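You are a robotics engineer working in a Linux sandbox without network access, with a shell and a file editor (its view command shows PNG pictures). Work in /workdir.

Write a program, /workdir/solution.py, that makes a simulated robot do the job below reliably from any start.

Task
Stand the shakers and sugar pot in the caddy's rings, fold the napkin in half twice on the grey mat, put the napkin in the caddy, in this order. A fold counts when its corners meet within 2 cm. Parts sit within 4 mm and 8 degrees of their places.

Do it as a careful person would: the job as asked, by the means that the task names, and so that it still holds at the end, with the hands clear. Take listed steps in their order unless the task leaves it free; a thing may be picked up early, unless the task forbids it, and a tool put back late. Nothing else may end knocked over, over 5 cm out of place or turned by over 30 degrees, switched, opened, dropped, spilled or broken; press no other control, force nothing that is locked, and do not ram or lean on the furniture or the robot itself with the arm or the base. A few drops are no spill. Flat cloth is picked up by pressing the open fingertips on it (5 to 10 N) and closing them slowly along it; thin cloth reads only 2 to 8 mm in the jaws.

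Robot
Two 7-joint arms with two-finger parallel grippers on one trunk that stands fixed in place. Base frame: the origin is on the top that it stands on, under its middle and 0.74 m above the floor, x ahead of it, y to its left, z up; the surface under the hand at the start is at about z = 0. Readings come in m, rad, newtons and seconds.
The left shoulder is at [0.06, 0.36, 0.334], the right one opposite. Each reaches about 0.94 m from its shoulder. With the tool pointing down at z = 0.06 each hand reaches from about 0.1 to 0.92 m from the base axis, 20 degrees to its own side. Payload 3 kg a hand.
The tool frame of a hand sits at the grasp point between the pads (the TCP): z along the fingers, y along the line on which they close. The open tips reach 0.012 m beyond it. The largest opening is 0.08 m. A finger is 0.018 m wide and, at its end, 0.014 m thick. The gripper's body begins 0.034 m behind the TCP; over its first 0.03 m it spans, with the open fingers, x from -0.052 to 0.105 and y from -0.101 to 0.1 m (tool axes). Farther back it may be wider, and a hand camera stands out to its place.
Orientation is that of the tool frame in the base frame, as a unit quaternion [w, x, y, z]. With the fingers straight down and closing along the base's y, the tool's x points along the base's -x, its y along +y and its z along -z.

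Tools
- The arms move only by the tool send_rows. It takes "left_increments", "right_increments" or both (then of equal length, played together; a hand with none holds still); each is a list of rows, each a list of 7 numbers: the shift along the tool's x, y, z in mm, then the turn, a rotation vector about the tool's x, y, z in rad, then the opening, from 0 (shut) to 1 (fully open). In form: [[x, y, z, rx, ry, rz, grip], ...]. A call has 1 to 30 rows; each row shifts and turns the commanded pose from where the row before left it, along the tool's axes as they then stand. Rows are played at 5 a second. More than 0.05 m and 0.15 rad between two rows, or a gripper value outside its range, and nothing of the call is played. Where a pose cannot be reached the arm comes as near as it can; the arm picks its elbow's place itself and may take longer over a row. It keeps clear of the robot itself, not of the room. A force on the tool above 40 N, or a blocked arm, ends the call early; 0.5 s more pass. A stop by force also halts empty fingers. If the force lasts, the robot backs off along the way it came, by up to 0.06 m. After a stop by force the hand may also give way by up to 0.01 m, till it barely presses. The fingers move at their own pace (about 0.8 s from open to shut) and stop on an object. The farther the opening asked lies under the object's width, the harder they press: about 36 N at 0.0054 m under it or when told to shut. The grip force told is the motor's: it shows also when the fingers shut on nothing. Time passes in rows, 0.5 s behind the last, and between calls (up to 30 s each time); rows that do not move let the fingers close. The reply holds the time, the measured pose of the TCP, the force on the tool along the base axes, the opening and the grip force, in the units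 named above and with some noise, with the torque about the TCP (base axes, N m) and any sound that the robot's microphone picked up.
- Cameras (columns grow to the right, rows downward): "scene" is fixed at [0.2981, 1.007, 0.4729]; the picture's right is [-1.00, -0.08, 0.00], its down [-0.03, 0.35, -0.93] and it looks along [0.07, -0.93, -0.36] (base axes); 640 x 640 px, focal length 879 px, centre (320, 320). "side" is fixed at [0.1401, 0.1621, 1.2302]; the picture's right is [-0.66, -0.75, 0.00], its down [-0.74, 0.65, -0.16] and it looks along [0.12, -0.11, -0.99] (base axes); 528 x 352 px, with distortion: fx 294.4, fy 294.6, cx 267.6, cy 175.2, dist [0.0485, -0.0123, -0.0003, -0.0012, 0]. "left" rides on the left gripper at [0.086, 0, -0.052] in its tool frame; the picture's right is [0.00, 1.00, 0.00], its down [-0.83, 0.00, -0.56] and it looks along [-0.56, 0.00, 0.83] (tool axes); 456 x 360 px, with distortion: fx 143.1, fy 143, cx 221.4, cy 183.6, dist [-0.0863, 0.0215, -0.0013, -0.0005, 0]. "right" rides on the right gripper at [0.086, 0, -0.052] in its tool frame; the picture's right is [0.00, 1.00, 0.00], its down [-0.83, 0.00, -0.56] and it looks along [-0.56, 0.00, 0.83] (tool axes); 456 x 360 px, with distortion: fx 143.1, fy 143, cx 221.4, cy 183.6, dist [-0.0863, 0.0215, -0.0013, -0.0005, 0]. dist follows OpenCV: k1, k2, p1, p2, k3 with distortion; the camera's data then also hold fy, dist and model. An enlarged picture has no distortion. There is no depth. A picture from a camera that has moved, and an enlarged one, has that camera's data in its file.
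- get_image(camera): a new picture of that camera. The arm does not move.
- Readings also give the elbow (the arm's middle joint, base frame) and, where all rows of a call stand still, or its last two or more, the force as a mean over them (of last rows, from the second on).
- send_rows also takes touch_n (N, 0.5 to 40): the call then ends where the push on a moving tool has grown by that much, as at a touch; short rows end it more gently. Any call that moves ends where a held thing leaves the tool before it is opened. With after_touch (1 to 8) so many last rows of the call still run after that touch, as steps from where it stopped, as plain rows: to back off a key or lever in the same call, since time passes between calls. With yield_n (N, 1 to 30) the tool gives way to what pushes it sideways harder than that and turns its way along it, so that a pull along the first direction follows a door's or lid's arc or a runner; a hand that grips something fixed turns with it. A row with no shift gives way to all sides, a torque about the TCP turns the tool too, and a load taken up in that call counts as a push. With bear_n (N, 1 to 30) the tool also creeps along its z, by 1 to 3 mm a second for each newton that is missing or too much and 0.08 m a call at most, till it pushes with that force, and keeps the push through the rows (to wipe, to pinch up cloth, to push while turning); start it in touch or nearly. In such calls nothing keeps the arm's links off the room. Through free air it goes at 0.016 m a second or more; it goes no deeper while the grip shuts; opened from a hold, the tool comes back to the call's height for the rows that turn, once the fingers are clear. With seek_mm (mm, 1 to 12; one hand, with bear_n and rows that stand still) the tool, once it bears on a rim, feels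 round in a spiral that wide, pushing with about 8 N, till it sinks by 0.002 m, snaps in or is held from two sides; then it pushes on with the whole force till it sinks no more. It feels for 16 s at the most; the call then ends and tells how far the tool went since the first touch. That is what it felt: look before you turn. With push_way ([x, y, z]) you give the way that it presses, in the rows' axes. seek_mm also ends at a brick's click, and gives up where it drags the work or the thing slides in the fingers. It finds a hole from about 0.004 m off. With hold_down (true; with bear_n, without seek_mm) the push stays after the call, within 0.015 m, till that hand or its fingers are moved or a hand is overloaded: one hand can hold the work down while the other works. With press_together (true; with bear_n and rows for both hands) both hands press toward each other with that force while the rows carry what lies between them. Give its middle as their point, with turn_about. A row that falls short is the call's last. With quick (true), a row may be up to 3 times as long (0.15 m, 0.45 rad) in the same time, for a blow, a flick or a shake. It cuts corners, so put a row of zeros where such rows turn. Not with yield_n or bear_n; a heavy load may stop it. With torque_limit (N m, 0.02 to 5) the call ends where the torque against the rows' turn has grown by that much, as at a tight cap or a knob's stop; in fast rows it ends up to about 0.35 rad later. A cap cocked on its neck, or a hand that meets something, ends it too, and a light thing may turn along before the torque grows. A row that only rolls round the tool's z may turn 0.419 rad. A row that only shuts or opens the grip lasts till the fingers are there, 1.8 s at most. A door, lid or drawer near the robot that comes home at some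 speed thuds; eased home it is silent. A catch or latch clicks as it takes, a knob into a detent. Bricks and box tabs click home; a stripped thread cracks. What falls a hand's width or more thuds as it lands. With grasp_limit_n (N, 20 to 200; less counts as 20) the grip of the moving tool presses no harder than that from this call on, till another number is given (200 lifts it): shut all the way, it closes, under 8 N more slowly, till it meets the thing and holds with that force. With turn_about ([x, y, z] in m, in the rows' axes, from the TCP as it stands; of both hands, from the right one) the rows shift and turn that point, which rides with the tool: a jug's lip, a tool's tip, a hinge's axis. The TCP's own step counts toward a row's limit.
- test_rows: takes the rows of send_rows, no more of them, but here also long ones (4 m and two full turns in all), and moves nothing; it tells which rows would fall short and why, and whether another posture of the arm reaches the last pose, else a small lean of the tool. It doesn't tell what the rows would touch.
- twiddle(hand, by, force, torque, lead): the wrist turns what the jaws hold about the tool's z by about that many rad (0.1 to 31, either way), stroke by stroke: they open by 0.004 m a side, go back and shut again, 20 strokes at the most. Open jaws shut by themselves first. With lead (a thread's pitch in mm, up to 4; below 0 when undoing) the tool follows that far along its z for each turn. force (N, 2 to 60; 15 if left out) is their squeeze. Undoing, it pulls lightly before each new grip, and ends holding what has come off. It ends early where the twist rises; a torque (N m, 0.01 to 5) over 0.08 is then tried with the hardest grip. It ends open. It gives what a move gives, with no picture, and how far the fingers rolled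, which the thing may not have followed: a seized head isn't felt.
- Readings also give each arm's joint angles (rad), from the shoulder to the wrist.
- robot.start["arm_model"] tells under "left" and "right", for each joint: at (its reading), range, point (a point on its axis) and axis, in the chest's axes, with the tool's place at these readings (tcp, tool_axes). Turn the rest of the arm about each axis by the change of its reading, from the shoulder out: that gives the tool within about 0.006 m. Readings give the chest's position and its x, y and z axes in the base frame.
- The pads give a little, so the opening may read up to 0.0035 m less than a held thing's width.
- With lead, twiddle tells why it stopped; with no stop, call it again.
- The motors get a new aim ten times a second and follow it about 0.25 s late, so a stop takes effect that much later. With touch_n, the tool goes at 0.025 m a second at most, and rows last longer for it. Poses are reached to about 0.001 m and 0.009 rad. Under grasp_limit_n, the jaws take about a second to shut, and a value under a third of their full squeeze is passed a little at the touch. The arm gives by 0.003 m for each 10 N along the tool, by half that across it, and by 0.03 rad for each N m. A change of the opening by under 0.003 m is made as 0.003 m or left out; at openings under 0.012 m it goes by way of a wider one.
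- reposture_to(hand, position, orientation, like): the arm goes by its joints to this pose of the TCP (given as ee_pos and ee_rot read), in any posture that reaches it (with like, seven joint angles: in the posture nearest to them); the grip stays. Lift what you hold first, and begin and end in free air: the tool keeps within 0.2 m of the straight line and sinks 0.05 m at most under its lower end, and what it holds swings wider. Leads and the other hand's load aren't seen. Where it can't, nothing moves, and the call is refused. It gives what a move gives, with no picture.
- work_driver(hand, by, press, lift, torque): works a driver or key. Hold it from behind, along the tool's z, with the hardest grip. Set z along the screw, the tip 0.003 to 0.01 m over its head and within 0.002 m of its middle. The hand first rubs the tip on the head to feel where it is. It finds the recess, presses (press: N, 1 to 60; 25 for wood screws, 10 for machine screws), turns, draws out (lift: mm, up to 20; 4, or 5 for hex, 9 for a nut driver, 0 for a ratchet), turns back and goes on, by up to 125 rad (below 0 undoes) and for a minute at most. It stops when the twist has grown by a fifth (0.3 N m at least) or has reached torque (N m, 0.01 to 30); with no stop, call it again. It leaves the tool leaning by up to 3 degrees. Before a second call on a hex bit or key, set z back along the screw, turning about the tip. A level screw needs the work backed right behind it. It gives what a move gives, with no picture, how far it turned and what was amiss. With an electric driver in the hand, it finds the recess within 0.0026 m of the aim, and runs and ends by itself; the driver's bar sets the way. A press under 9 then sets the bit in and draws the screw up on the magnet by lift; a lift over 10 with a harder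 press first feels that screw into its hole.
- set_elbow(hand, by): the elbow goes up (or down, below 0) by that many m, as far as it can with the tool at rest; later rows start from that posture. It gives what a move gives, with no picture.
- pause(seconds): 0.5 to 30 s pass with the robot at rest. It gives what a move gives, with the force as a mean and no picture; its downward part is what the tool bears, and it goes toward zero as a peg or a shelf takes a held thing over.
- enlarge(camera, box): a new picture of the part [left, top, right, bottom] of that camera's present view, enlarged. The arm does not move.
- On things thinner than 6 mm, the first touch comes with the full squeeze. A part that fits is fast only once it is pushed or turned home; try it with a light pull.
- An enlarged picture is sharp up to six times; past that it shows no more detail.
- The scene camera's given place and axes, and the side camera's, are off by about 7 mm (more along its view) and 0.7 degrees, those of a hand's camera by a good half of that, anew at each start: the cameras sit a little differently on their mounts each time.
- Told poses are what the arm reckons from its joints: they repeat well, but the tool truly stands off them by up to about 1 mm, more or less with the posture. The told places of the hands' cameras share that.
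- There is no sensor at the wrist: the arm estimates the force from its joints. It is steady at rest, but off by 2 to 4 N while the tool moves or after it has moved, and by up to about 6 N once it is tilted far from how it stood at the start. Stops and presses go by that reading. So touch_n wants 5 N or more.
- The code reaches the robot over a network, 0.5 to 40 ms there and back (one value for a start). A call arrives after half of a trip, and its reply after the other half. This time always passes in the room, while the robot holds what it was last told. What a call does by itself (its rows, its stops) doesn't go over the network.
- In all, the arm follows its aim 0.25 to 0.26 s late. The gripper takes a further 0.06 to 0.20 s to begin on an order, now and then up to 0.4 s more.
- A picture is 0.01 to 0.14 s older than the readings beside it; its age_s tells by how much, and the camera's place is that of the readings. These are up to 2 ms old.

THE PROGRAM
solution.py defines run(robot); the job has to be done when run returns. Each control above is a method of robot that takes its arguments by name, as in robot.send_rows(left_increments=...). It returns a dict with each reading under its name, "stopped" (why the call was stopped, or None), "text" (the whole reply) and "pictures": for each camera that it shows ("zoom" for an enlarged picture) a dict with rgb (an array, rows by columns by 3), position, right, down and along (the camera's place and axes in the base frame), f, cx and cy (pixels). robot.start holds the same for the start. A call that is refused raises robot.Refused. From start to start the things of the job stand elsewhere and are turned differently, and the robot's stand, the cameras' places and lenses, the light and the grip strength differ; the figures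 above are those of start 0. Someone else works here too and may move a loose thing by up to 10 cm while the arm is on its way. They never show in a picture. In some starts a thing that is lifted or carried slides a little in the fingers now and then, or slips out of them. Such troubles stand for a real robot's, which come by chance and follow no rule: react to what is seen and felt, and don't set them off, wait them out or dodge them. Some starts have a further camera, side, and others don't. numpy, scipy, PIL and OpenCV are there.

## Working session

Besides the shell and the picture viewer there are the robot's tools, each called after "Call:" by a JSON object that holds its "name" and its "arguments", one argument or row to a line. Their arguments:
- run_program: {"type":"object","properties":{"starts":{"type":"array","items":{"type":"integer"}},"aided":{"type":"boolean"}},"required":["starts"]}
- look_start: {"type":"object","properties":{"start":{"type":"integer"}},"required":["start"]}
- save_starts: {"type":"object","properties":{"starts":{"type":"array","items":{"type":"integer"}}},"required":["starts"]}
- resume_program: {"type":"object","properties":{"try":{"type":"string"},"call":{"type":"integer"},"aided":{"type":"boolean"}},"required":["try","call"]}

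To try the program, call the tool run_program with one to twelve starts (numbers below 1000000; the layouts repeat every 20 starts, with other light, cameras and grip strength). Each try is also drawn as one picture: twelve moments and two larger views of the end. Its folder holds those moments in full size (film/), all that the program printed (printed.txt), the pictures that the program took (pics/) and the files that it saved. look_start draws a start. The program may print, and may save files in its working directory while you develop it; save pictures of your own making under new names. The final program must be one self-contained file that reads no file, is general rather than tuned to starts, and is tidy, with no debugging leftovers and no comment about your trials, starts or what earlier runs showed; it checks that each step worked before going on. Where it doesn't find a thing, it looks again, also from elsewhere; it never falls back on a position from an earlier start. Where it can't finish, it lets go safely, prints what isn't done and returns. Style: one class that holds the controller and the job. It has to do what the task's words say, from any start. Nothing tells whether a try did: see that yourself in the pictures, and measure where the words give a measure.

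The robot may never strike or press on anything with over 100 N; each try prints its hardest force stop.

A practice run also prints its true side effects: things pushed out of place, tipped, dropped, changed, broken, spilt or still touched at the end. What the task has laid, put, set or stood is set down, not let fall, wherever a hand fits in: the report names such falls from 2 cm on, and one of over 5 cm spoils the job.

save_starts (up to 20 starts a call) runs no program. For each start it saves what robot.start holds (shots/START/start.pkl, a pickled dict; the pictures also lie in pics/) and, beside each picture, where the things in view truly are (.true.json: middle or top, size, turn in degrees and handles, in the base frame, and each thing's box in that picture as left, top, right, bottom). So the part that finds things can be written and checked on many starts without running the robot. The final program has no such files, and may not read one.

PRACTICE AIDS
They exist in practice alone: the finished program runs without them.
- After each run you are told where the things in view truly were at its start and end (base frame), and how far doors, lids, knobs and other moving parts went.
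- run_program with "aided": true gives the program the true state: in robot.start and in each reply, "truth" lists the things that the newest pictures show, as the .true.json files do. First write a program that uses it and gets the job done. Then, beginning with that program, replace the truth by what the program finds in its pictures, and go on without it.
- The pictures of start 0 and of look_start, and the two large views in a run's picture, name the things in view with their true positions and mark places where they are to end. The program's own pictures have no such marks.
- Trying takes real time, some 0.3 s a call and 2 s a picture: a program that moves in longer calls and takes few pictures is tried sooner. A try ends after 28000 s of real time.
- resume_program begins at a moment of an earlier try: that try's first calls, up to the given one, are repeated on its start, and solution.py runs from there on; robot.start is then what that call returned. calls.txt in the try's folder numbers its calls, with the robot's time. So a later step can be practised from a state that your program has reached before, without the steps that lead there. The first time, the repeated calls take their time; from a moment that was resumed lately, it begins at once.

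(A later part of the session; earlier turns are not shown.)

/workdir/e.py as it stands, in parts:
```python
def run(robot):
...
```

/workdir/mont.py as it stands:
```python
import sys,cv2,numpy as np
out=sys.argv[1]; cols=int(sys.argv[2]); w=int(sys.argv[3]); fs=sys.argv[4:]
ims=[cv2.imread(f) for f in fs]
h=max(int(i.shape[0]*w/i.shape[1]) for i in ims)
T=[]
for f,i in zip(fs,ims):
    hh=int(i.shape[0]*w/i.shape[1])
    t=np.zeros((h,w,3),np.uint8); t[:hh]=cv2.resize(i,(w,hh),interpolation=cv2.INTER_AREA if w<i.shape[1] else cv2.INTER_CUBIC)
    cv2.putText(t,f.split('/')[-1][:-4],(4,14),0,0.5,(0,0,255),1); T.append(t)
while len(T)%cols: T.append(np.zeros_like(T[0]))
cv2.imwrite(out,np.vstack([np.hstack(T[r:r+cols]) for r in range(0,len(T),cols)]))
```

Call:
{"name": "run_program", "arguments": {
  "starts": [0,2,9,11,12,13,16,18],
  "aided": true
}}

```text
start 0: the program ran to its end; ended at 34 s after 23 calls; force stops 0; side effects: none; picture: runs/018_start0/film.png
truly, at the start (base frame, m): shaker middle [0.137, 0.21, 0.037], turned 102.0 degrees; shaker middle [0.464, 0.287, 0.037], turned 108.0 degrees; sugar pot middle [0.249, 0.316, 0.037], turned 91.0 degrees; napkin middle [0.276, 0.108, 0.014], its own corners [[0.219, 0.187, 0.001], [0.19, 0.031, 0.001], [0.351, 0.022, 0.001], [0.353, 0.205, 0.001]], 30% lying open; grey mat top [0.4, -0.285, 0.0], turned 90.0 degrees; caddy top [0.575, 0.125, 0.005], turned 90.0 degrees; caddy middle [0.544, 0.125, 0.013], turned 90.0 degrees
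truly, at the end (base frame, m): shaker middle [0.137, 0.21, 0.037], turned 102.0 degrees; shaker middle [0.464, 0.287, 0.037], turned 108.0 degrees; sugar pot middle [0.249, 0.316, 0.037], turned 91.0 degrees; napkin middle [0.276, 0.108, 0.014], its own corners [[0.219, 0.187, 0.001], [0.19, 0.031, 0.001], [0.351, 0.022, 0.001], [0.353, 0.205, 0.001]], 30% lying open; grey mat top [0.4, -0.285, 0.0], turned 90.0 degrees; caddy top [0.575, 0.125, 0.005], turned 90.0 degrees; folded purple t-shirt middle [0.541, -0.694, 0.052], turned -90.0 degrees; folded purple t-shirt middle [0.547, -0.7, 0.031], turned -89.0 degrees; folded purple t-shirt middle [0.55, -0.695, 0.01], turned -91.0 degrees; pink t-shirt middle [0.287, -0.716, 0.033], its own corners (two of the hem, then the upper outer ends) [[0.271, -0.763, 0.001], [0.274, -0.698, 0.001], [0.27, -0.63, 0.001], [0.326, -0.78, 0.001]], the middle of its top edge [0.284, -0.672, 0.04], 18% lying open; caddy middle [0.544, 0.125, 0.013], turned 90.0 degrees
go right [0.38 0.2  0.32] err [ 0.3  0.  -0.7] F [1.5, -0.7, 1.6] w 0.08 None t 3.3 q [0.76 0.49 0.24 1.42 0.26 1.5  0.94]
go right [0.42 0.08 0.3 ] err [-0.5 -0.1 -0.2] F [-1.4, -0.2, 1.0] w 0.08 None t 5.2 q [0.57 0.36 0.2  1.67 0.33 1.57 0.7 ]
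go right [0.48 0.12 0.16] err [ 0.   0.  -0.8] F [0.3, 0.1, 1.5] w 0.08 None t 6.7 q [0.67 0.59 0.15 1.66 0.14 1.11 0.73]
go right [ 0.55 -0.15  0.33] err [ 0.   0.9 -0.3] F [0.3, 1.5, 0.8] w 0.08 None t 17.1 q [-0.04  0.24  0.44  1.74  0.07  1.59  0.39]
go right [ 0.5 -0.4  0.3] err [ 0.1 -0.3 -1. ] F [-0.1, -0.2, 1.0] w 0.08 None t 18.8 q [-0.29 -0.01  0.21  2.12 -0.03  1.48 -0.07]
go right [ 0.45 -0.2   0.33] err [ 0.7 -0.8 -1. ] F [-1.8, -0.6, 1.2] w 0.08 None t 22.9 q [ 0.   -0.28  0.51  2.34 -0.27  1.27 -0.98]
go right [ 0.45 -0.55  0.3 ] err [ 1.3 -0.5 -0.5] F [-1.5, 2.2, 1.0] w 0.08 None t 26.3 q [-0.48 -0.3   0.02  2.48  0.02  0.96 -0.47]
go left [ 0.42 -0.15  0.33] err [-0.2 -0.3  0.9] F [1.3, -1.6, 0.4] w 0.08 None t 30.0 q [ 0.46  0.49  0.7   1.47 -0.43  1.57 -0.36]
go left [ 0.42 -0.05  0.33] err [-0.2  0.5  1.1] F [1.1, -1.6, 0.1] w 0.08 None t 33.5 q [0.28 0.13 0.52 1.9  0.15 1.34 0.76]

start 2: the program ran to its end; ended at 34 s after 25 calls; force stops 0; side effects: none; picture: runs/018_start2/film.png
truly, at the start (base frame, m): shaker middle [0.093, 0.122, 0.037], turned 121.0 degrees; shaker middle [0.362, 0.236, 0.037], turned 91.0 degrees; sugar pot middle [0.284, 0.255, 0.037], turned 125.0 degrees; napkin middle [0.276, 0.108, 0.014], its own corners [[0.219, 0.187, 0.001], [0.19, 0.031, 0.001], [0.351, 0.022, 0.001], [0.353, 0.205, 0.001]], 30% lying open; grey mat top [0.4, -0.285, 0.0], turned 90.0 degrees; caddy top [0.575, 0.125, 0.005], turned 90.0 degrees; caddy middle [0.544, 0.125, 0.013], turned 90.0 degrees
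truly, at the end (base frame, m): shaker middle [0.093, 0.122, 0.037], turned 121.0 degrees; shaker middle [0.362, 0.236, 0.037], turned 91.0 degrees; sugar pot middle [0.284, 0.255, 0.037], turned 125.0 degrees; napkin middle [0.276, 0.108, 0.014], its own corners [[0.219, 0.187, 0.001], [0.19, 0.031, 0.001], [0.351, 0.022, 0.001], [0.353, 0.205, 0.001]], 30% lying open; grey mat top [0.4, -0.285, 0.0], turned 90.0 degrees; caddy top [0.575, 0.125, 0.005], turned 90.0 degrees; folded purple t-shirt middle [0.541, -0.694, 0.052], turned -90.0 degrees; folded purple t-shirt middle [0.547, -0.7, 0.031], turned -89.0 degrees; folded purple t-shirt middle [0.55, -0.695, 0.01], turned -91.0 degrees; pink t-shirt middle [0.287, -0.716, 0.033], its own corners (two of the hem, then the upper outer ends) [[0.271, -0.763, 0.001], [0.274, -0.698, 0.001], [0.27, -0.63, 0.001], [0.326, -0.78, 0.001]], the middle of its top edge [0.284, -0.672, 0.04], 18% lying open; caddy middle [0.544, 0.125, 0.013], turned 90.0 degrees
go right [0.38 0.2  0.32] err [ 0.7 -0.8 -0.2] F [-0.3, -0.8, 1.0] w 0.0799 None t 3.5 q [0.73 0.49 0.27 1.42 0.24 1.5  0.94]
go right [0.42 0.08 0.3 ] err [0.  0.7 0. ] F [-0.3, 0.5, 0.9] w 0.0799 None t 5.5 q [0.54 0.36 0.23 1.66 0.33 1.56 0.7 ]
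go right [0.48 0.12 0.16] err [0.4 0.3 0.4] F [-1.4, -1.9, 1.3] w 0.0799 None t 6.8 q [0.64 0.59 0.18 1.66 0.13 1.12 0.74]
go right [ 0.55 -0.15  0.33] err [-0.2  0.1  0.5] F [-0.9, 1.2, 0.2] w 0.0799 None t 17.5 q [0.26 0.22 0.1  1.74 0.13 1.6  0.34]
go right [ 0.5 -0.4  0.3] err [-0.3 -0.2  0.8] F [-1.0, -0.9, 0.2] w 0.0799 None t 19.3 q [ 0.02 -0.01 -0.1   2.12 -0.03  1.48 -0.07]
go right [ 0.45 -0.2   0.33] err [0.1 0.1 0.1] F [-2.2, -0.5, 0.6] w 0.0799 None t 22.7 q [ 0.36 -0.24  0.19  2.33 -0.36  1.3  -0.9 ]
go right [ 0.45 -0.55  0.3 ] err [ 0.  -0.1  0.3] F [-1.6, 0.5, 0.4] w 0.0799 None t 26.1 q [-0.14 -0.32 -0.3   2.48 -0.12  0.97 -0.36]
go left [ 0.42 -0.15  0.33] err [-0.4  0.2  0.8] F [-1.5, 0.7, -0.4] w 0.0799 None t 30.1 q [ 0.44  0.5   0.74  1.48 -0.45  1.57 -0.35]
go left [ 0.42 -0.05  0.33] err [-0.1  0.3  0.5] F [-2.4, -0.5, -2.6] w 0.0799 None t 33.4 q [0.2  0.14 0.6  1.9  0.14 1.33 0.77]

start 9: the program ran to its end; ended at 31 s after 23 calls; force stops 0; side effects: none; picture: runs/018_start9/film.png
truly, at the start (base frame, m): shaker middle [0.17, 0.244, 0.037], turned 77.0 degrees; shaker middle [0.234, 0.257, 0.037], turned 87.0 degrees; sugar pot middle [0.266, 0.326, 0.037], turned 115.0 degrees; napkin middle [0.276, 0.108, 0.014], its own corners [[0.219, 0.187, 0.001], [0.19, 0.031, 0.001], [0.351, 0.022, 0.001], [0.353, 0.205, 0.001]], 30% lying open; grey mat top [0.4, -0.285, 0.0], turned 90.0 degrees; caddy top [0.575, 0.125, 0.005], turned 90.0 degrees; caddy middle [0.544, 0.125, 0.013], turned 90.0 degrees
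truly, at the end (base frame, m): shaker middle [0.17, 0.244, 0.037], turned 77.0 degrees; shaker middle [0.234, 0.257, 0.037], turned 87.0 degrees; sugar pot middle [0.266, 0.326, 0.037], turned 115.0 degrees; napkin middle [0.276, 0.108, 0.014], its own corners [[0.219, 0.187, 0.001], [0.19, 0.031, 0.001], [0.351, 0.022, 0.001], [0.353, 0.205, 0.001]], 30% lying open; grey mat top [0.4, -0.285, 0.0], turned 90.0 degrees; caddy top [0.575, 0.125, 0.005], turned 90.0 degrees; folded purple t-shirt middle [0.541, -0.694, 0.052], turned -90.0 degrees; folded purple t-shirt middle [0.547, -0.7, 0.031], turned -89.0 degrees; folded purple t-shirt middle [0.55, -0.695, 0.01], turned -91.0 degrees; pink t-shirt middle [0.287, -0.716, 0.033], its own corners (two of the hem, then the upper outer ends) [[0.271, -0.763, 0.001], [0.274, -0.698, 0.001], [0.27, -0.63, 0.001], [0.326, -0.78, 0.001]], the middle of its top edge [0.284, -0.672, 0.04], 18% lying open; caddy middle [0.544, 0.125, 0.013], turned 90.0 degrees
go right [0.38 0.2  0.32] err [-0.3 -0.5  0. ] F [-0.3, -0.1, -1.3] w 0.08 None t 2.5 q [0.73 0.49 0.27 1.43 0.24 1.5  0.94]
go right [0.42 0.08 0.3 ] err [-0.6 -0.9  1. ] F [-1.0, -0.4, -1.5] w 0.08 None t 3.7 q [0.55 0.36 0.23 1.67 0.33 1.57 0.7 ]
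go right [0.48 0.12 0.16] err [ 0.  -1.   0.6] F [-1.4, -1.5, -0.1] w 0.08 None t 5.1 q [0.65 0.59 0.18 1.66 0.13 1.12 0.74]
go right [ 0.55 -0.15  0.33] err [ 0.2 -1.3 -0.2] F [-2.3, -0.7, -0.6] w 0.08 None t 13.5 q [-0.03  0.24  0.41  1.75  0.07  1.59  0.37]
go right [ 0.5 -0.4  0.3] err [0.9 0.3 0.5] F [-1.4, -0.2, -1.2] w 0.08 None t 16.0 q [-0.26 -0.    0.19  2.11 -0.03  1.48 -0.06]
go right [ 0.45 -0.2   0.33] err [ 0.9 -0.1 -0.2] F [-1.1, -1.0, 0.9] w 0.08 None t 20.2 q [ 0.03 -0.27  0.49  2.34 -0.28  1.28 -0.96]
go right [ 0.45 -0.55  0.3 ] err [ 0.6 -0.8  0.8] F [-1.5, 0.7, 0.8] w 0.08 None t 23.7 q [-0.42 -0.3  -0.03  2.48 -0.01  0.96 -0.44]
go left [ 0.42 -0.15  0.33] err [-0.6 -1.  -0.6] F [-0.6, 0.4, -1.4] w 0.08 None t 27.4 q [ 0.51  0.48  0.64  1.47 -0.4   1.56 -0.38]
go left [ 0.42 -0.05  0.33] err [ 0.  -0.3  0.7] F [-1.2, 1.6, -0.3] w 0.08 None t 30.8 q [0.3  0.14 0.51 1.89 0.15 1.34 0.76]

start 11: the program ran to its end; ended at 32 s after 25 calls; force stops 0; side effects: none; picture: runs/018_start11/film.png
truly, at the start (base frame, m): shaker middle [0.244, 0.311, 0.037], turned 69.0 degrees; shaker middle [0.311, 0.247, 0.037], turned 105.0 degrees; sugar pot middle [0.321, 0.332, 0.037], turned 118.0 degrees; napkin middle [0.276, 0.108, 0.014], its own corners [[0.219, 0.187, 0.001], [0.19, 0.031, 0.001], [0.351, 0.022, 0.001], [0.353, 0.205, 0.001]], 30% lying open; grey mat top [0.4, -0.285, 0.0], turned 90.0 degrees; caddy top [0.575, 0.125, 0.005], turned 90.0 degrees; caddy middle [0.544, 0.125, 0.013], turned 90.0 degrees
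truly, at the end (base frame, m): shaker middle [0.244, 0.311, 0.037], turned 69.0 degrees; shaker middle [0.311, 0.247, 0.037], turned 105.0 degrees; sugar pot middle [0.321, 0.332, 0.037], turned 118.0 degrees; napkin middle [0.276, 0.108, 0.014], its own corners [[0.219, 0.187, 0.001], [0.19, 0.031, 0.001], [0.351, 0.022, 0.001], [0.353, 0.205, 0.001]], 30% lying open; grey mat top [0.4, -0.285, 0.0], turned 90.0 degrees; caddy top [0.575, 0.125, 0.005], turned 90.0 degrees; folded purple t-shirt middle [0.541, -0.694, 0.052], turned -90.0 degrees; folded purple t-shirt middle [0.547, -0.7, 0.031], turned -89.0 degrees; folded purple t-shirt middle [0.55, -0.695, 0.01], turned -91.0 degrees; pink t-shirt middle [0.287, -0.716, 0.033], its own corners (two of the hem, then the upper outer ends) [[0.271, -0.763, 0.001], [0.274, -0.698, 0.001], [0.27, -0.63, 0.001], [0.326, -0.78, 0.001]], the middle of its top edge [0.284, -0.672, 0.04], 18% lying open; caddy middle [0.544, 0.125, 0.013], turned 90.0 degrees
go right [0.38 0.2  0.32] err [ 0.  -0.2  0.3] F [-0.4, -2.4, -1.8] w 0.0801 None t 2.6 q [0.73 0.49 0.27 1.42 0.25 1.5  0.94]
go right [0.42 0.08 0.3 ] err [-0.3 -0.9  0.1] F [-0.9, -4.4, -1.6] w 0.0801 None t 3.8 q [0.54 0.36 0.23 1.67 0.33 1.57 0.7 ]
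go right [0.48 0.12 0.16] err [-0.4 -0.2  0. ] F [0.7, -0.9, -2.1] w 0.0801 None t 5.1 q [0.64 0.59 0.18 1.66 0.13 1.12 0.73]
go right [ 0.55 -0.15  0.33] err [ 0.4 -0.6  0.4] F [0.0, -2.1, -2.4] w 0.0801 None t 14.7 q [0.01 0.24 0.38 1.74 0.08 1.6  0.38]
go right [ 0.5 -0.4  0.3] err [ 1.3 -0.1 -0.5] F [-0.3, -1.0, -2.1] w 0.0801 None t 17.2 q [-0.23 -0.    0.16  2.11 -0.04  1.48 -0.06]
go right [ 0.45 -0.2   0.33] err [ 1.  -0.2 -0.7] F [0.6, -0.9, 0.0] w 0.0801 None t 21.3 q [ 0.05 -0.27  0.47  2.34 -0.29  1.28 -0.96]
go right [ 0.45 -0.55  0.3 ] err [ 1.  -1.2 -0.3] F [-0.4, -0.6, -1.8] w 0.0801 None t 24.6 q [-0.4  -0.3  -0.05  2.48 -0.02  0.96 -0.43]
go left [ 0.42 -0.15  0.33] err [-0.3 -0.8  0.6] F [-0.1, 1.3, 0.0] w 0.0801 None t 28.4 q [ 0.51  0.48  0.64  1.47 -0.4   1.57 -0.38]
go left [ 0.42 -0.05  0.33] err [ 0.6 -0.2  0.9] F [1.0, 0.3, -2.0] w 0.0801 None t 31.7 q [0.3  0.14 0.5  1.89 0.15 1.34 0.76]

start 12: the program ran to its end; ended at 30 s after 23 calls; force stops 0; side effects: none; picture: runs/018_start12/film.png
truly, at the start (base frame, m): shaker middle [0.131, 0.253, 0.037], turned 100.0 degrees; shaker middle [0.294, 0.264, 0.037], turned 99.0 degrees; sugar pot middle [0.385, 0.342, 0.037], turned 108.0 degrees; napkin middle [0.276, 0.108, 0.014], its own corners [[0.219, 0.187, 0.001], [0.19, 0.031, 0.001], [0.351, 0.022, 0.001], [0.353, 0.205, 0.001]], 30% lying open; grey mat top [0.4, -0.285, 0.0], turned 90.0 degrees; caddy top [0.575, 0.125, 0.005], turned 90.0 degrees; caddy middle [0.544, 0.125, 0.013], turned 90.0 degrees
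truly, at the end (base frame, m): shaker middle [0.131, 0.253, 0.037], turned 100.0 degrees; shaker middle [0.294, 0.264, 0.037], turned 99.0 degrees; sugar pot middle [0.385, 0.342, 0.037], turned 108.0 degrees; napkin middle [0.276, 0.108, 0.014], its own corners [[0.219, 0.187, 0.001], [0.19, 0.031, 0.001], [0.351, 0.022, 0.001], [0.353, 0.205, 0.001]], 30% lying open; grey mat top [0.4, -0.285, 0.0], turned 90.0 degrees; caddy top [0.575, 0.125, 0.005], turned 90.0 degrees; folded purple t-shirt middle [0.541, -0.694, 0.052], turned -90.0 degrees; folded purple t-shirt middle [0.547, -0.7, 0.031], turned -89.0 degrees; folded purple t-shirt middle [0.55, -0.695, 0.01], turned -91.0 degrees; pink t-shirt middle [0.287, -0.716, 0.033], its own corners (two of the hem, then the upper outer ends) [[0.271, -0.763, 0.001], [0.274, -0.698, 0.001], [0.27, -0.63, 0.001], [0.326, -0.78, 0.001]], the middle of its top edge [0.284, -0.672, 0.04], 18% lying open; caddy middle [0.544, 0.125, 0.013], turned 90.0 degrees
go right [0.38 0.2  0.32] err [-0.6  0.   0.1] F [0.9, 0.9, 0.7] w 0.0799 None t 2.9 q [0.73 0.49 0.28 1.42 0.24 1.5  0.94]
go right [0.42 0.08 0.3 ] err [-0.3 -0.9  0.6] F [-0.7, 3.5, -0.2] w 0.0799 None t 4.0 q [0.54 0.36 0.24 1.66 0.33 1.57 0.7 ]
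go right [0.48 0.12 0.16] err [-0.1 -1.   0.6] F [-0.1, 1.8, 1.5] w 0.0799 None t 5.4 q [0.64 0.59 0.18 1.66 0.13 1.11 0.74]
go right [ 0.55 -0.15  0.33] err [-0.1 -0.7  0.5] F [-0.5, 1.4, -0.5] w 0.0799 None t 13.1 q [ 0.35  0.22 -0.    1.75  0.15  1.6   0.32]
go right [ 0.5 -0.4  0.3] err [ 0.8 -0.4  0.5] F [-1.8, 3.3, 0.5] w 0.0799 None t 15.6 q [ 0.12 -0.01 -0.19  2.12 -0.04  1.48 -0.07]
go right [ 0.45 -0.2   0.33] err [ 0.5 -0.9  0.8] F [0.6, 2.0, 0.4] w 0.0799 None t 19.7 q [ 0.5  -0.24  0.05  2.33 -0.38  1.32 -0.88]
go right [ 0.45 -0.55  0.3 ] err [ 0.7 -0.9  1.1] F [1.1, 1.5, 0.6] w 0.0799 None t 23.0 q [-0.02 -0.33 -0.43  2.48 -0.16  0.97 -0.33]
go left [ 0.42 -0.15  0.33] err [ 0.5  0.  -0.3] F [0.9, 1.0, 0.6] w 0.0799 None t 26.8 q [ 0.38  0.54  0.83  1.46 -0.5   1.6  -0.32]
go left [ 0.42 -0.05  0.33] err [0.2 0.8 0.2] F [-0.1, 0.1, -0.3] w 0.0799 None t 30.1 q [0.15 0.15 0.66 1.9  0.13 1.34 0.78]

start 13: the program ran to its end; ended at 31 s after 23 calls; force stops 0; side effects: none; picture: runs/018_start13/film.png
truly, at the start (base frame, m): shaker middle [0.132, 0.218, 0.037], turned 95.0 degrees; shaker middle [0.311, 0.205, 0.037], turned 75.0 degrees; sugar pot middle [0.24, 0.234, 0.037], turned 127.0 degrees; napkin middle [0.226, 0.058, 0.014], its own corners [[0.169, 0.137, 0.001], [0.14, -0.019, 0.001], [0.301, -0.028, 0.001], [0.303, 0.155, 0.001]], 30% lying open; grey mat top [0.35, -0.335, 0.0], turned 90.0 degrees; caddy top [0.525, 0.075, 0.005], turned 90.0 degrees; caddy middle [0.494, 0.075, 0.013], turned 90.0 degrees
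truly, at the end (base frame, m): shaker middle [0.132, 0.218, 0.037], turned 95.0 degrees; shaker middle [0.311, 0.205, 0.037], turned 75.0 degrees; sugar pot middle [0.24, 0.234, 0.037], turned 127.0 degrees; napkin middle [0.226, 0.058, 0.014], its own corners [[0.169, 0.137, 0.001], [0.14, -0.019, 0.001], [0.301, -0.028, 0.001], [0.303, 0.155, 0.001]], 30% lying open; grey mat top [0.35, -0.335, 0.0], turned 90.0 degrees; caddy top [0.525, 0.075, 0.005], turned 90.0 degrees; folded purple t-shirt middle [0.491, -0.744, 0.052], turned -90.0 degrees; folded purple t-shirt middle [0.497, -0.75, 0.031], turned -89.0 degrees; folded purple t-shirt middle [0.5, -0.746, 0.01], turned -91.0 degrees; caddy middle [0.494, 0.075, 0.013], turned 90.0 degrees; pink t-shirt middle [0.237, -0.766, 0.033], its own corners (two of the hem, then the upper outer ends) [[0.221, -0.813, 0.001], [0.224, -0.748, 0.001], [0.22, -0.68, 0.001], [0.276, -0.83, 0.001]], the middle of its top edge [0.234, -0.722, 0.04], 18% lying open
go right [0.38 0.2  0.32] err [-1.   0.6  0.4] F [1.1, -3.2, 2.4] w 0.0799 None t 2.7 q [0.77 0.49 0.22 1.42 0.27 1.5  0.93]
go right [0.42 0.08 0.3 ] err [ 0.2 -0.3 -0.1] F [0.4, -0.5, 1.3] w 0.0799 None t 3.8 q [0.59 0.36 0.18 1.66 0.34 1.57 0.7 ]
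go right [0.48 0.12 0.16] err [0.2 0.2 1.1] F [-1.4, -3.3, 2.1] w 0.0799 None t 5.2 q [0.68 0.58 0.14 1.66 0.16 1.12 0.72]
go right [ 0.55 -0.15  0.33] err [ 0.  -1.9  0.2] F [-0.3, 1.2, 1.4] w 0.0799 None t 12.8 q [ 0.37  0.22 -0.03  1.74  0.15  1.6   0.31]
   >> the right wrist leant on something, up to 10 N
go right [ 0.5 -0.4  0.3] err [-0.2 -0.1 -0.3] F [0.4, -1.8, 2.0] w 0.0799 None t 15.2 q [ 0.14 -0.01 -0.22  2.12 -0.04  1.48 -0.07]
   >> the right wrist leant on something, up to 16 N
go right [ 0.45 -0.2   0.33] err [ 0.5 -0.4 -0.2] F [0.8, -3.4, 0.9] w 0.0799 None t 19.3 q [ 0.55 -0.24  0.    2.33 -0.39  1.32 -0.87]
go right [ 0.45 -0.55  0.3 ] err [ 0.5 -0.3  0. ] F [-0.1, 0.5, 1.5] w 0.0799 None t 23.4 q [ 0.02 -0.34 -0.46  2.48 -0.18  0.97 -0.31]
go left [ 0.42 -0.15  0.33] err [-0.4 -0.2  0.6] F [1.0, -2.1, 1.7] w 0.0799 None t 27.3 q [ 0.54  0.46  0.59  1.48 -0.38  1.55 -0.39]
go left [ 0.42 -0.05  0.33] err [0.2 0.  0.5] F [1.2, -1.7, 1.0] w 0.0799 None t 30.7 q [0.39 0.13 0.41 1.9  0.17 1.34 0.75]

start 16: the program ran to its end; ended at 34 s after 25 calls; force stops 0; side effects: none; picture: runs/018_start16/film.png
truly, at the start (base frame, m): shaker middle [0.283, 0.231, 0.037], turned 97.0 degrees; shaker middle [0.336, 0.282, 0.037], turned 86.0 degrees; sugar pot middle [0.38, 0.358, 0.037], turned 58.0 degrees; napkin middle [0.276, 0.108, 0.014], its own corners [[0.219, 0.187, 0.001], [0.19, 0.031, 0.001], [0.351, 0.022, 0.001], [0.353, 0.205, 0.001]], 30% lying open; grey mat top [0.4, -0.285, 0.0], turned 90.0 degrees; caddy top [0.575, 0.125, 0.005], turned 90.0 degrees; caddy middle [0.544, 0.125, 0.013], turned 90.0 degrees
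truly, at the end (base frame, m): shaker middle [0.283, 0.231, 0.037], turned 97.0 degrees; shaker middle [0.336, 0.282, 0.037], turned 86.0 degrees; sugar pot middle [0.38, 0.358, 0.037], turned 58.0 degrees; napkin middle [0.276, 0.108, 0.014], its own corners [[0.219, 0.187, 0.001], [0.19, 0.031, 0.001], [0.351, 0.022, 0.001], [0.353, 0.205, 0.001]], 30% lying open; grey mat top [0.4, -0.285, 0.0], turned 90.0 degrees; caddy top [0.575, 0.125, 0.005], turned 90.0 degrees; folded purple t-shirt middle [0.541, -0.694, 0.052], turned -90.0 degrees; folded purple t-shirt middle [0.547, -0.7, 0.031], turned -89.0 degrees; folded purple t-shirt middle [0.55, -0.695, 0.01], turned -91.0 degrees; pink t-shirt middle [0.287, -0.716, 0.033], its own corners (two of the hem, then the upper outer ends) [[0.271, -0.763, 0.001], [0.274, -0.698, 0.001], [0.27, -0.63, 0.001], [0.326, -0.78, 0.001]], the middle of its top edge [0.284, -0.672, 0.04], 18% lying open; caddy middle [0.544, 0.125, 0.013], turned 90.0 degrees
go right [0.38 0.2  0.32] err [ 0.2  0.4 -0.1] F [1.5, 0.6, 3.4] w 0.08 None t 2.6 q [0.78 0.49 0.22 1.42 0.27 1.5  0.93]
go right [0.42 0.08 0.3 ] err [ 0.3  1.1 -0.5] F [0.2, -1.1, 2.2] w 0.08 None t 4.5 q [0.6  0.37 0.18 1.66 0.34 1.58 0.7 ]
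go right [0.48 0.12 0.16] err [ 0.2 -0.2  0. ] F [0.0, -0.7, 2.1] w 0.08 None t 6.6 q [0.69 0.59 0.13 1.66 0.16 1.12 0.72]
go right [ 0.55 -0.15  0.33] err [-0.9 -0.5  0.6] F [1.7, 1.4, 1.5] w 0.08 None t 15.8 q [ 0.43  0.22 -0.09  1.74  0.16  1.61  0.31]
go right [ 0.5 -0.4  0.3] err [ 0.1 -0.3  0.1] F [0.2, 0.7, 0.8] w 0.08 None t 18.4 q [ 0.19 -0.01 -0.27  2.12 -0.04  1.48 -0.06]
go right [ 0.45 -0.2   0.33] err [-0.3 -0.5 -0.2] F [0.9, -0.5, 2.4] w 0.08 None t 22.5 q [ 0.59 -0.24 -0.03  2.33 -0.4   1.32 -0.86]
go right [ 0.45 -0.55  0.3 ] err [-0.8  0.3  0. ] F [0.0, 0.6, 1.3] w 0.08 None t 26.6 q [ 0.06 -0.35 -0.49  2.49 -0.2   0.97 -0.29]
go left [ 0.42 -0.15  0.33] err [-0.4 -1.1  0.4] F [0.2, -0.3, -2.9] w 0.08 None t 30.4 q [ 0.38  0.54  0.83  1.46 -0.5   1.6  -0.33]
go left [ 0.42 -0.05  0.33] err [-0.5  0.2  0.9] F [-0.1, 0.5, -0.5] w 0.08 None t 33.8 q [0.16 0.14 0.66 1.9  0.13 1.34 0.78]

start 18: the program ran to its end; ended at 31 s after 25 calls; force stops 0; side effects: none; picture: runs/018_start18/film.png
truly, at the start (base frame, m): shaker middle [0.084, 0.174, 0.037], turned 84.0 degrees; shaker middle [0.333, 0.239, 0.037], turned 96.0 degrees; sugar pot middle [0.33, 0.323, 0.037], turned 101.0 degrees; napkin middle [0.276, 0.108, 0.014], its own corners [[0.219, 0.187, 0.001], [0.19, 0.031, 0.001], [0.351, 0.022, 0.001], [0.353, 0.205, 0.001]], 30% lying open; grey mat top [0.4, -0.285, 0.0], turned 90.0 degrees; caddy top [0.575, 0.125, 0.005], turned 90.0 degrees; caddy middle [0.544, 0.125, 0.013], turned 90.0 degrees
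truly, at the end (base frame, m): shaker middle [0.084, 0.174, 0.037], turned 84.0 degrees; shaker middle [0.333, 0.239, 0.037], turned 96.0 degrees; sugar pot middle [0.33, 0.323, 0.037], turned 101.0 degrees; napkin middle [0.276, 0.108, 0.014], its own corners [[0.219, 0.187, 0.001], [0.19, 0.031, 0.001], [0.351, 0.022, 0.001], [0.353, 0.205, 0.001]], 30% lying open; grey mat top [0.4, -0.285, 0.0], turned 90.0 degrees; caddy top [0.575, 0.125, 0.005], turned 90.0 degrees; folded purple t-shirt middle [0.541, -0.694, 0.052], turned -90.0 degrees; folded purple t-shirt middle [0.547, -0.7, 0.031], turned -89.0 degrees; folded purple t-shirt middle [0.55, -0.695, 0.01], turned -91.0 degrees; pink t-shirt middle [0.287, -0.716, 0.033], its own corners (two of the hem, then the upper outer ends) [[0.271, -0.763, 0.001], [0.274, -0.698, 0.001], [0.27, -0.63, 0.001], [0.326, -0.78, 0.001]], the middle of its top edge [0.284, -0.672, 0.04], 18% lying open; caddy middle [0.544, 0.125, 0.013], turned 90.0 degrees
go right [0.38 0.2  0.32] err [-0.2  0.4  0.4] F [0.0, 0.4, -1.4] w 0.08 None t 2.5 q [0.74 0.49 0.26 1.42 0.25 1.5  0.94]
go right [0.42 0.08 0.3 ] err [-0.1 -0.4  0.9] F [0.3, 1.1, -0.4] w 0.08 None t 3.7 q [0.56 0.36 0.22 1.67 0.34 1.56 0.7 ]
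go right [0.48 0.12 0.16] err [0.  0.5 0.1] F [0.0, 2.4, -0.5] w 0.08 None t 5.0 q [0.65 0.59 0.17 1.66 0.14 1.12 0.73]
go right [ 0.55 -0.15  0.33] err [-0.4 -0.6 -1.3] F [-2.3, 0.0, -1.7] w 0.08 None t 15.0 q [ 0.39  0.22 -0.05  1.75  0.16  1.6   0.31]
go right [ 0.5 -0.4  0.3] err [-0.2 -0.2 -1.4] F [-1.6, 2.0, -1.3] w 0.08 None t 16.9 q [ 0.16 -0.01 -0.23  2.12 -0.03  1.48 -0.07]
go right [ 0.45 -0.2   0.33] err [-0.3  0.1 -0.9] F [-1.0, 1.8, -1.3] w 0.08 None t 20.2 q [ 0.54 -0.24  0.02  2.34 -0.39  1.31 -0.87]
go right [ 0.45 -0.55  0.3 ] err [-0.1 -0.6 -1.6] F [-0.3, 3.4, -2.4] w 0.08 None t 23.7 q [ 0.01 -0.34 -0.46  2.49 -0.17  0.96 -0.32]
go left [ 0.42 -0.15  0.33] err [ 0.1 -0.4  0.1] F [-1.7, 1.8, 0.5] w 0.08 None t 27.4 q [ 0.48  0.49  0.69  1.47 -0.43  1.58 -0.36]
go left [ 0.42 -0.05  0.33] err [-0.2  0.1  0.3] F [-1.5, -0.6, 0.9] w 0.08 None t 30.8 q [0.29 0.13 0.51 1.9  0.16 1.34 0.76]
```

```bash
cd /workdir; ls runs | tail -8
```

```text
018_start0
018_start11
018_start12
018_start13
018_start16
018_start18
018_start2
018_start9
```

```bash
cd /workdir
cat > pk.py <<'EOF'
import sys,pickle,cv2,numpy as np,subprocess,os
cols,w=sys.argv[1:3]; fs=[]
os.makedirs('/tmp/pk',exist_ok=True)
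for f in sys.argv[3:]:
    o='/tmp/pk/'+f.split('/')[-2].split('_')[-1]+'_'+f.split('/')[-1][:-4]+'.png'; cv2.imwrite(o,pickle.load(open(f,'rb'))['rgb'][...,::-1]); fs.append(o)
subprocess.run(['python','/workdir/mont.py','/workdir/v/m.png',cols,w]+fs)
EOF
python pk.py 4 456 runs/018_start*/survey0.pkl runs/018_start{0,11,13,18}/rings0.pkl
```

```text
(no output)
```

View /workdir/v/m.png

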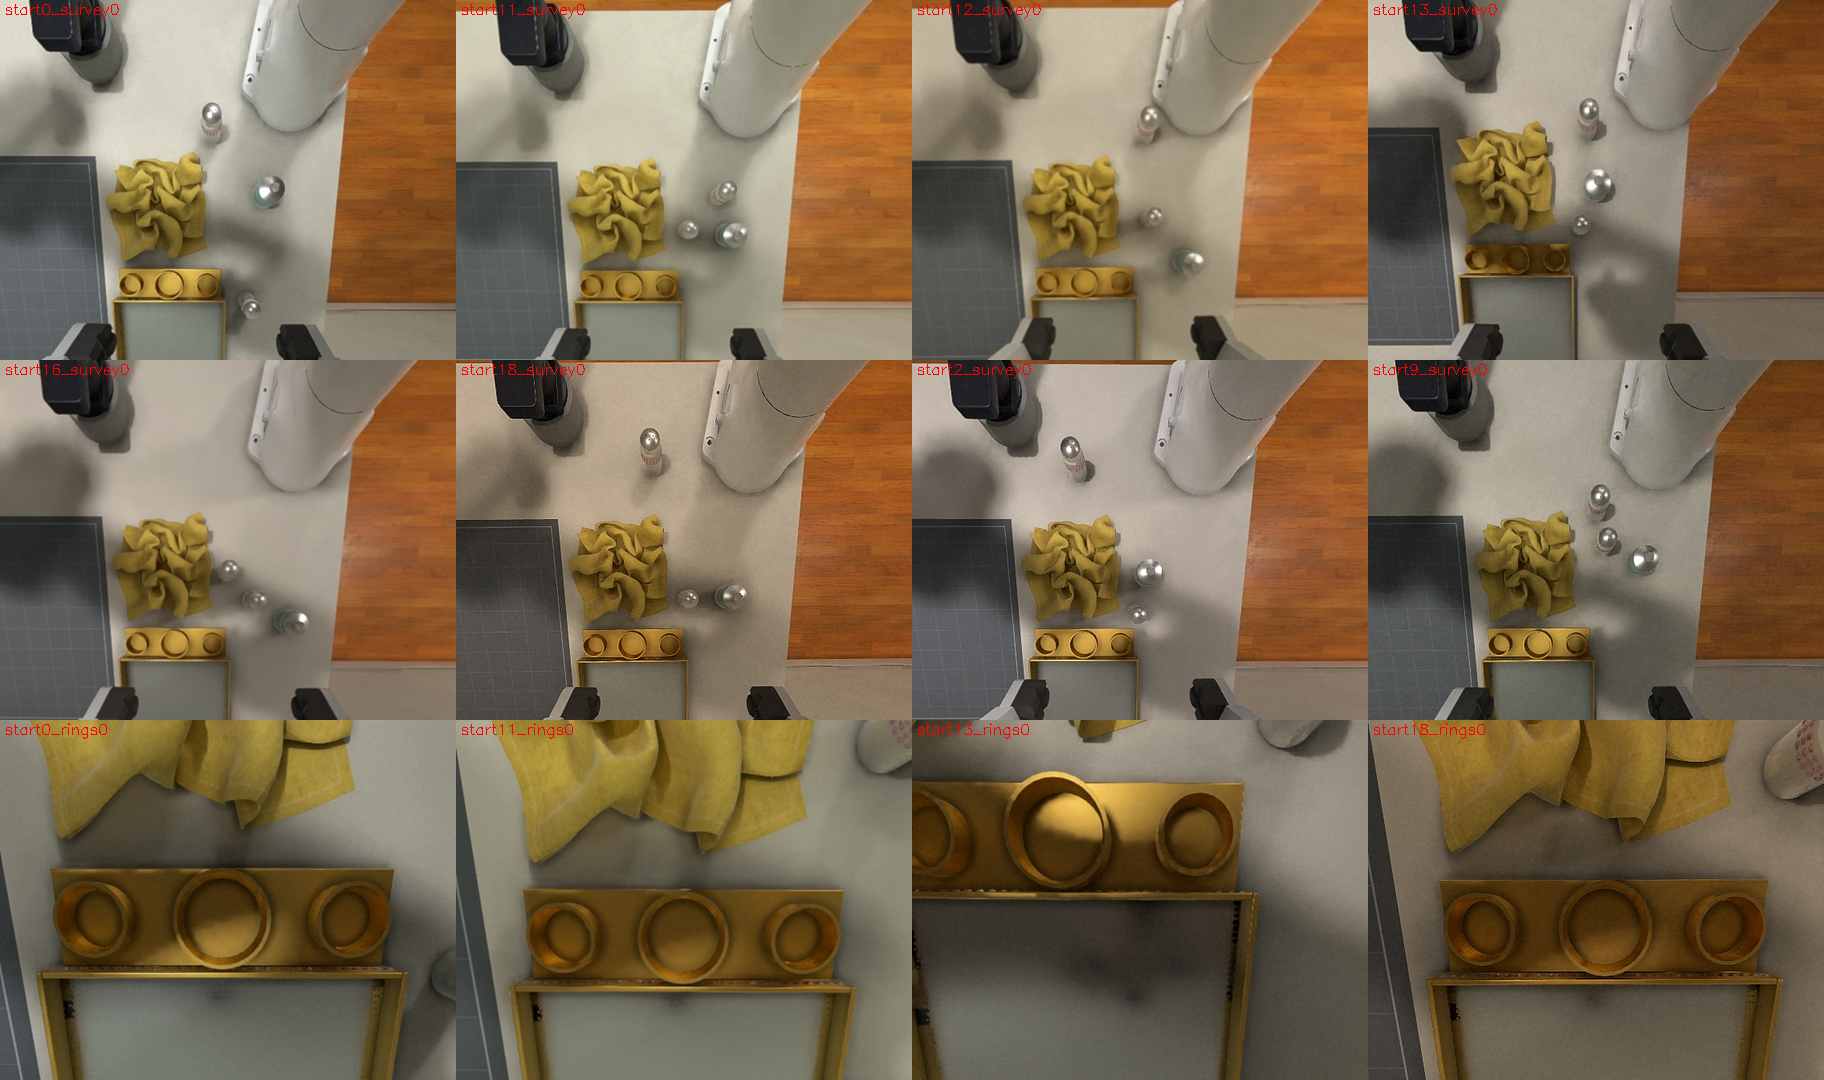

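```bash
cd /workdir && python pk.py 5 340 runs/018_start{0,13}/mat?.pkl runs/018_start{2,16}/thing?.pkl runs/018_start11/thing?.pkl runs/018_start9/thing1.pkl
```

```text
(no output)
```

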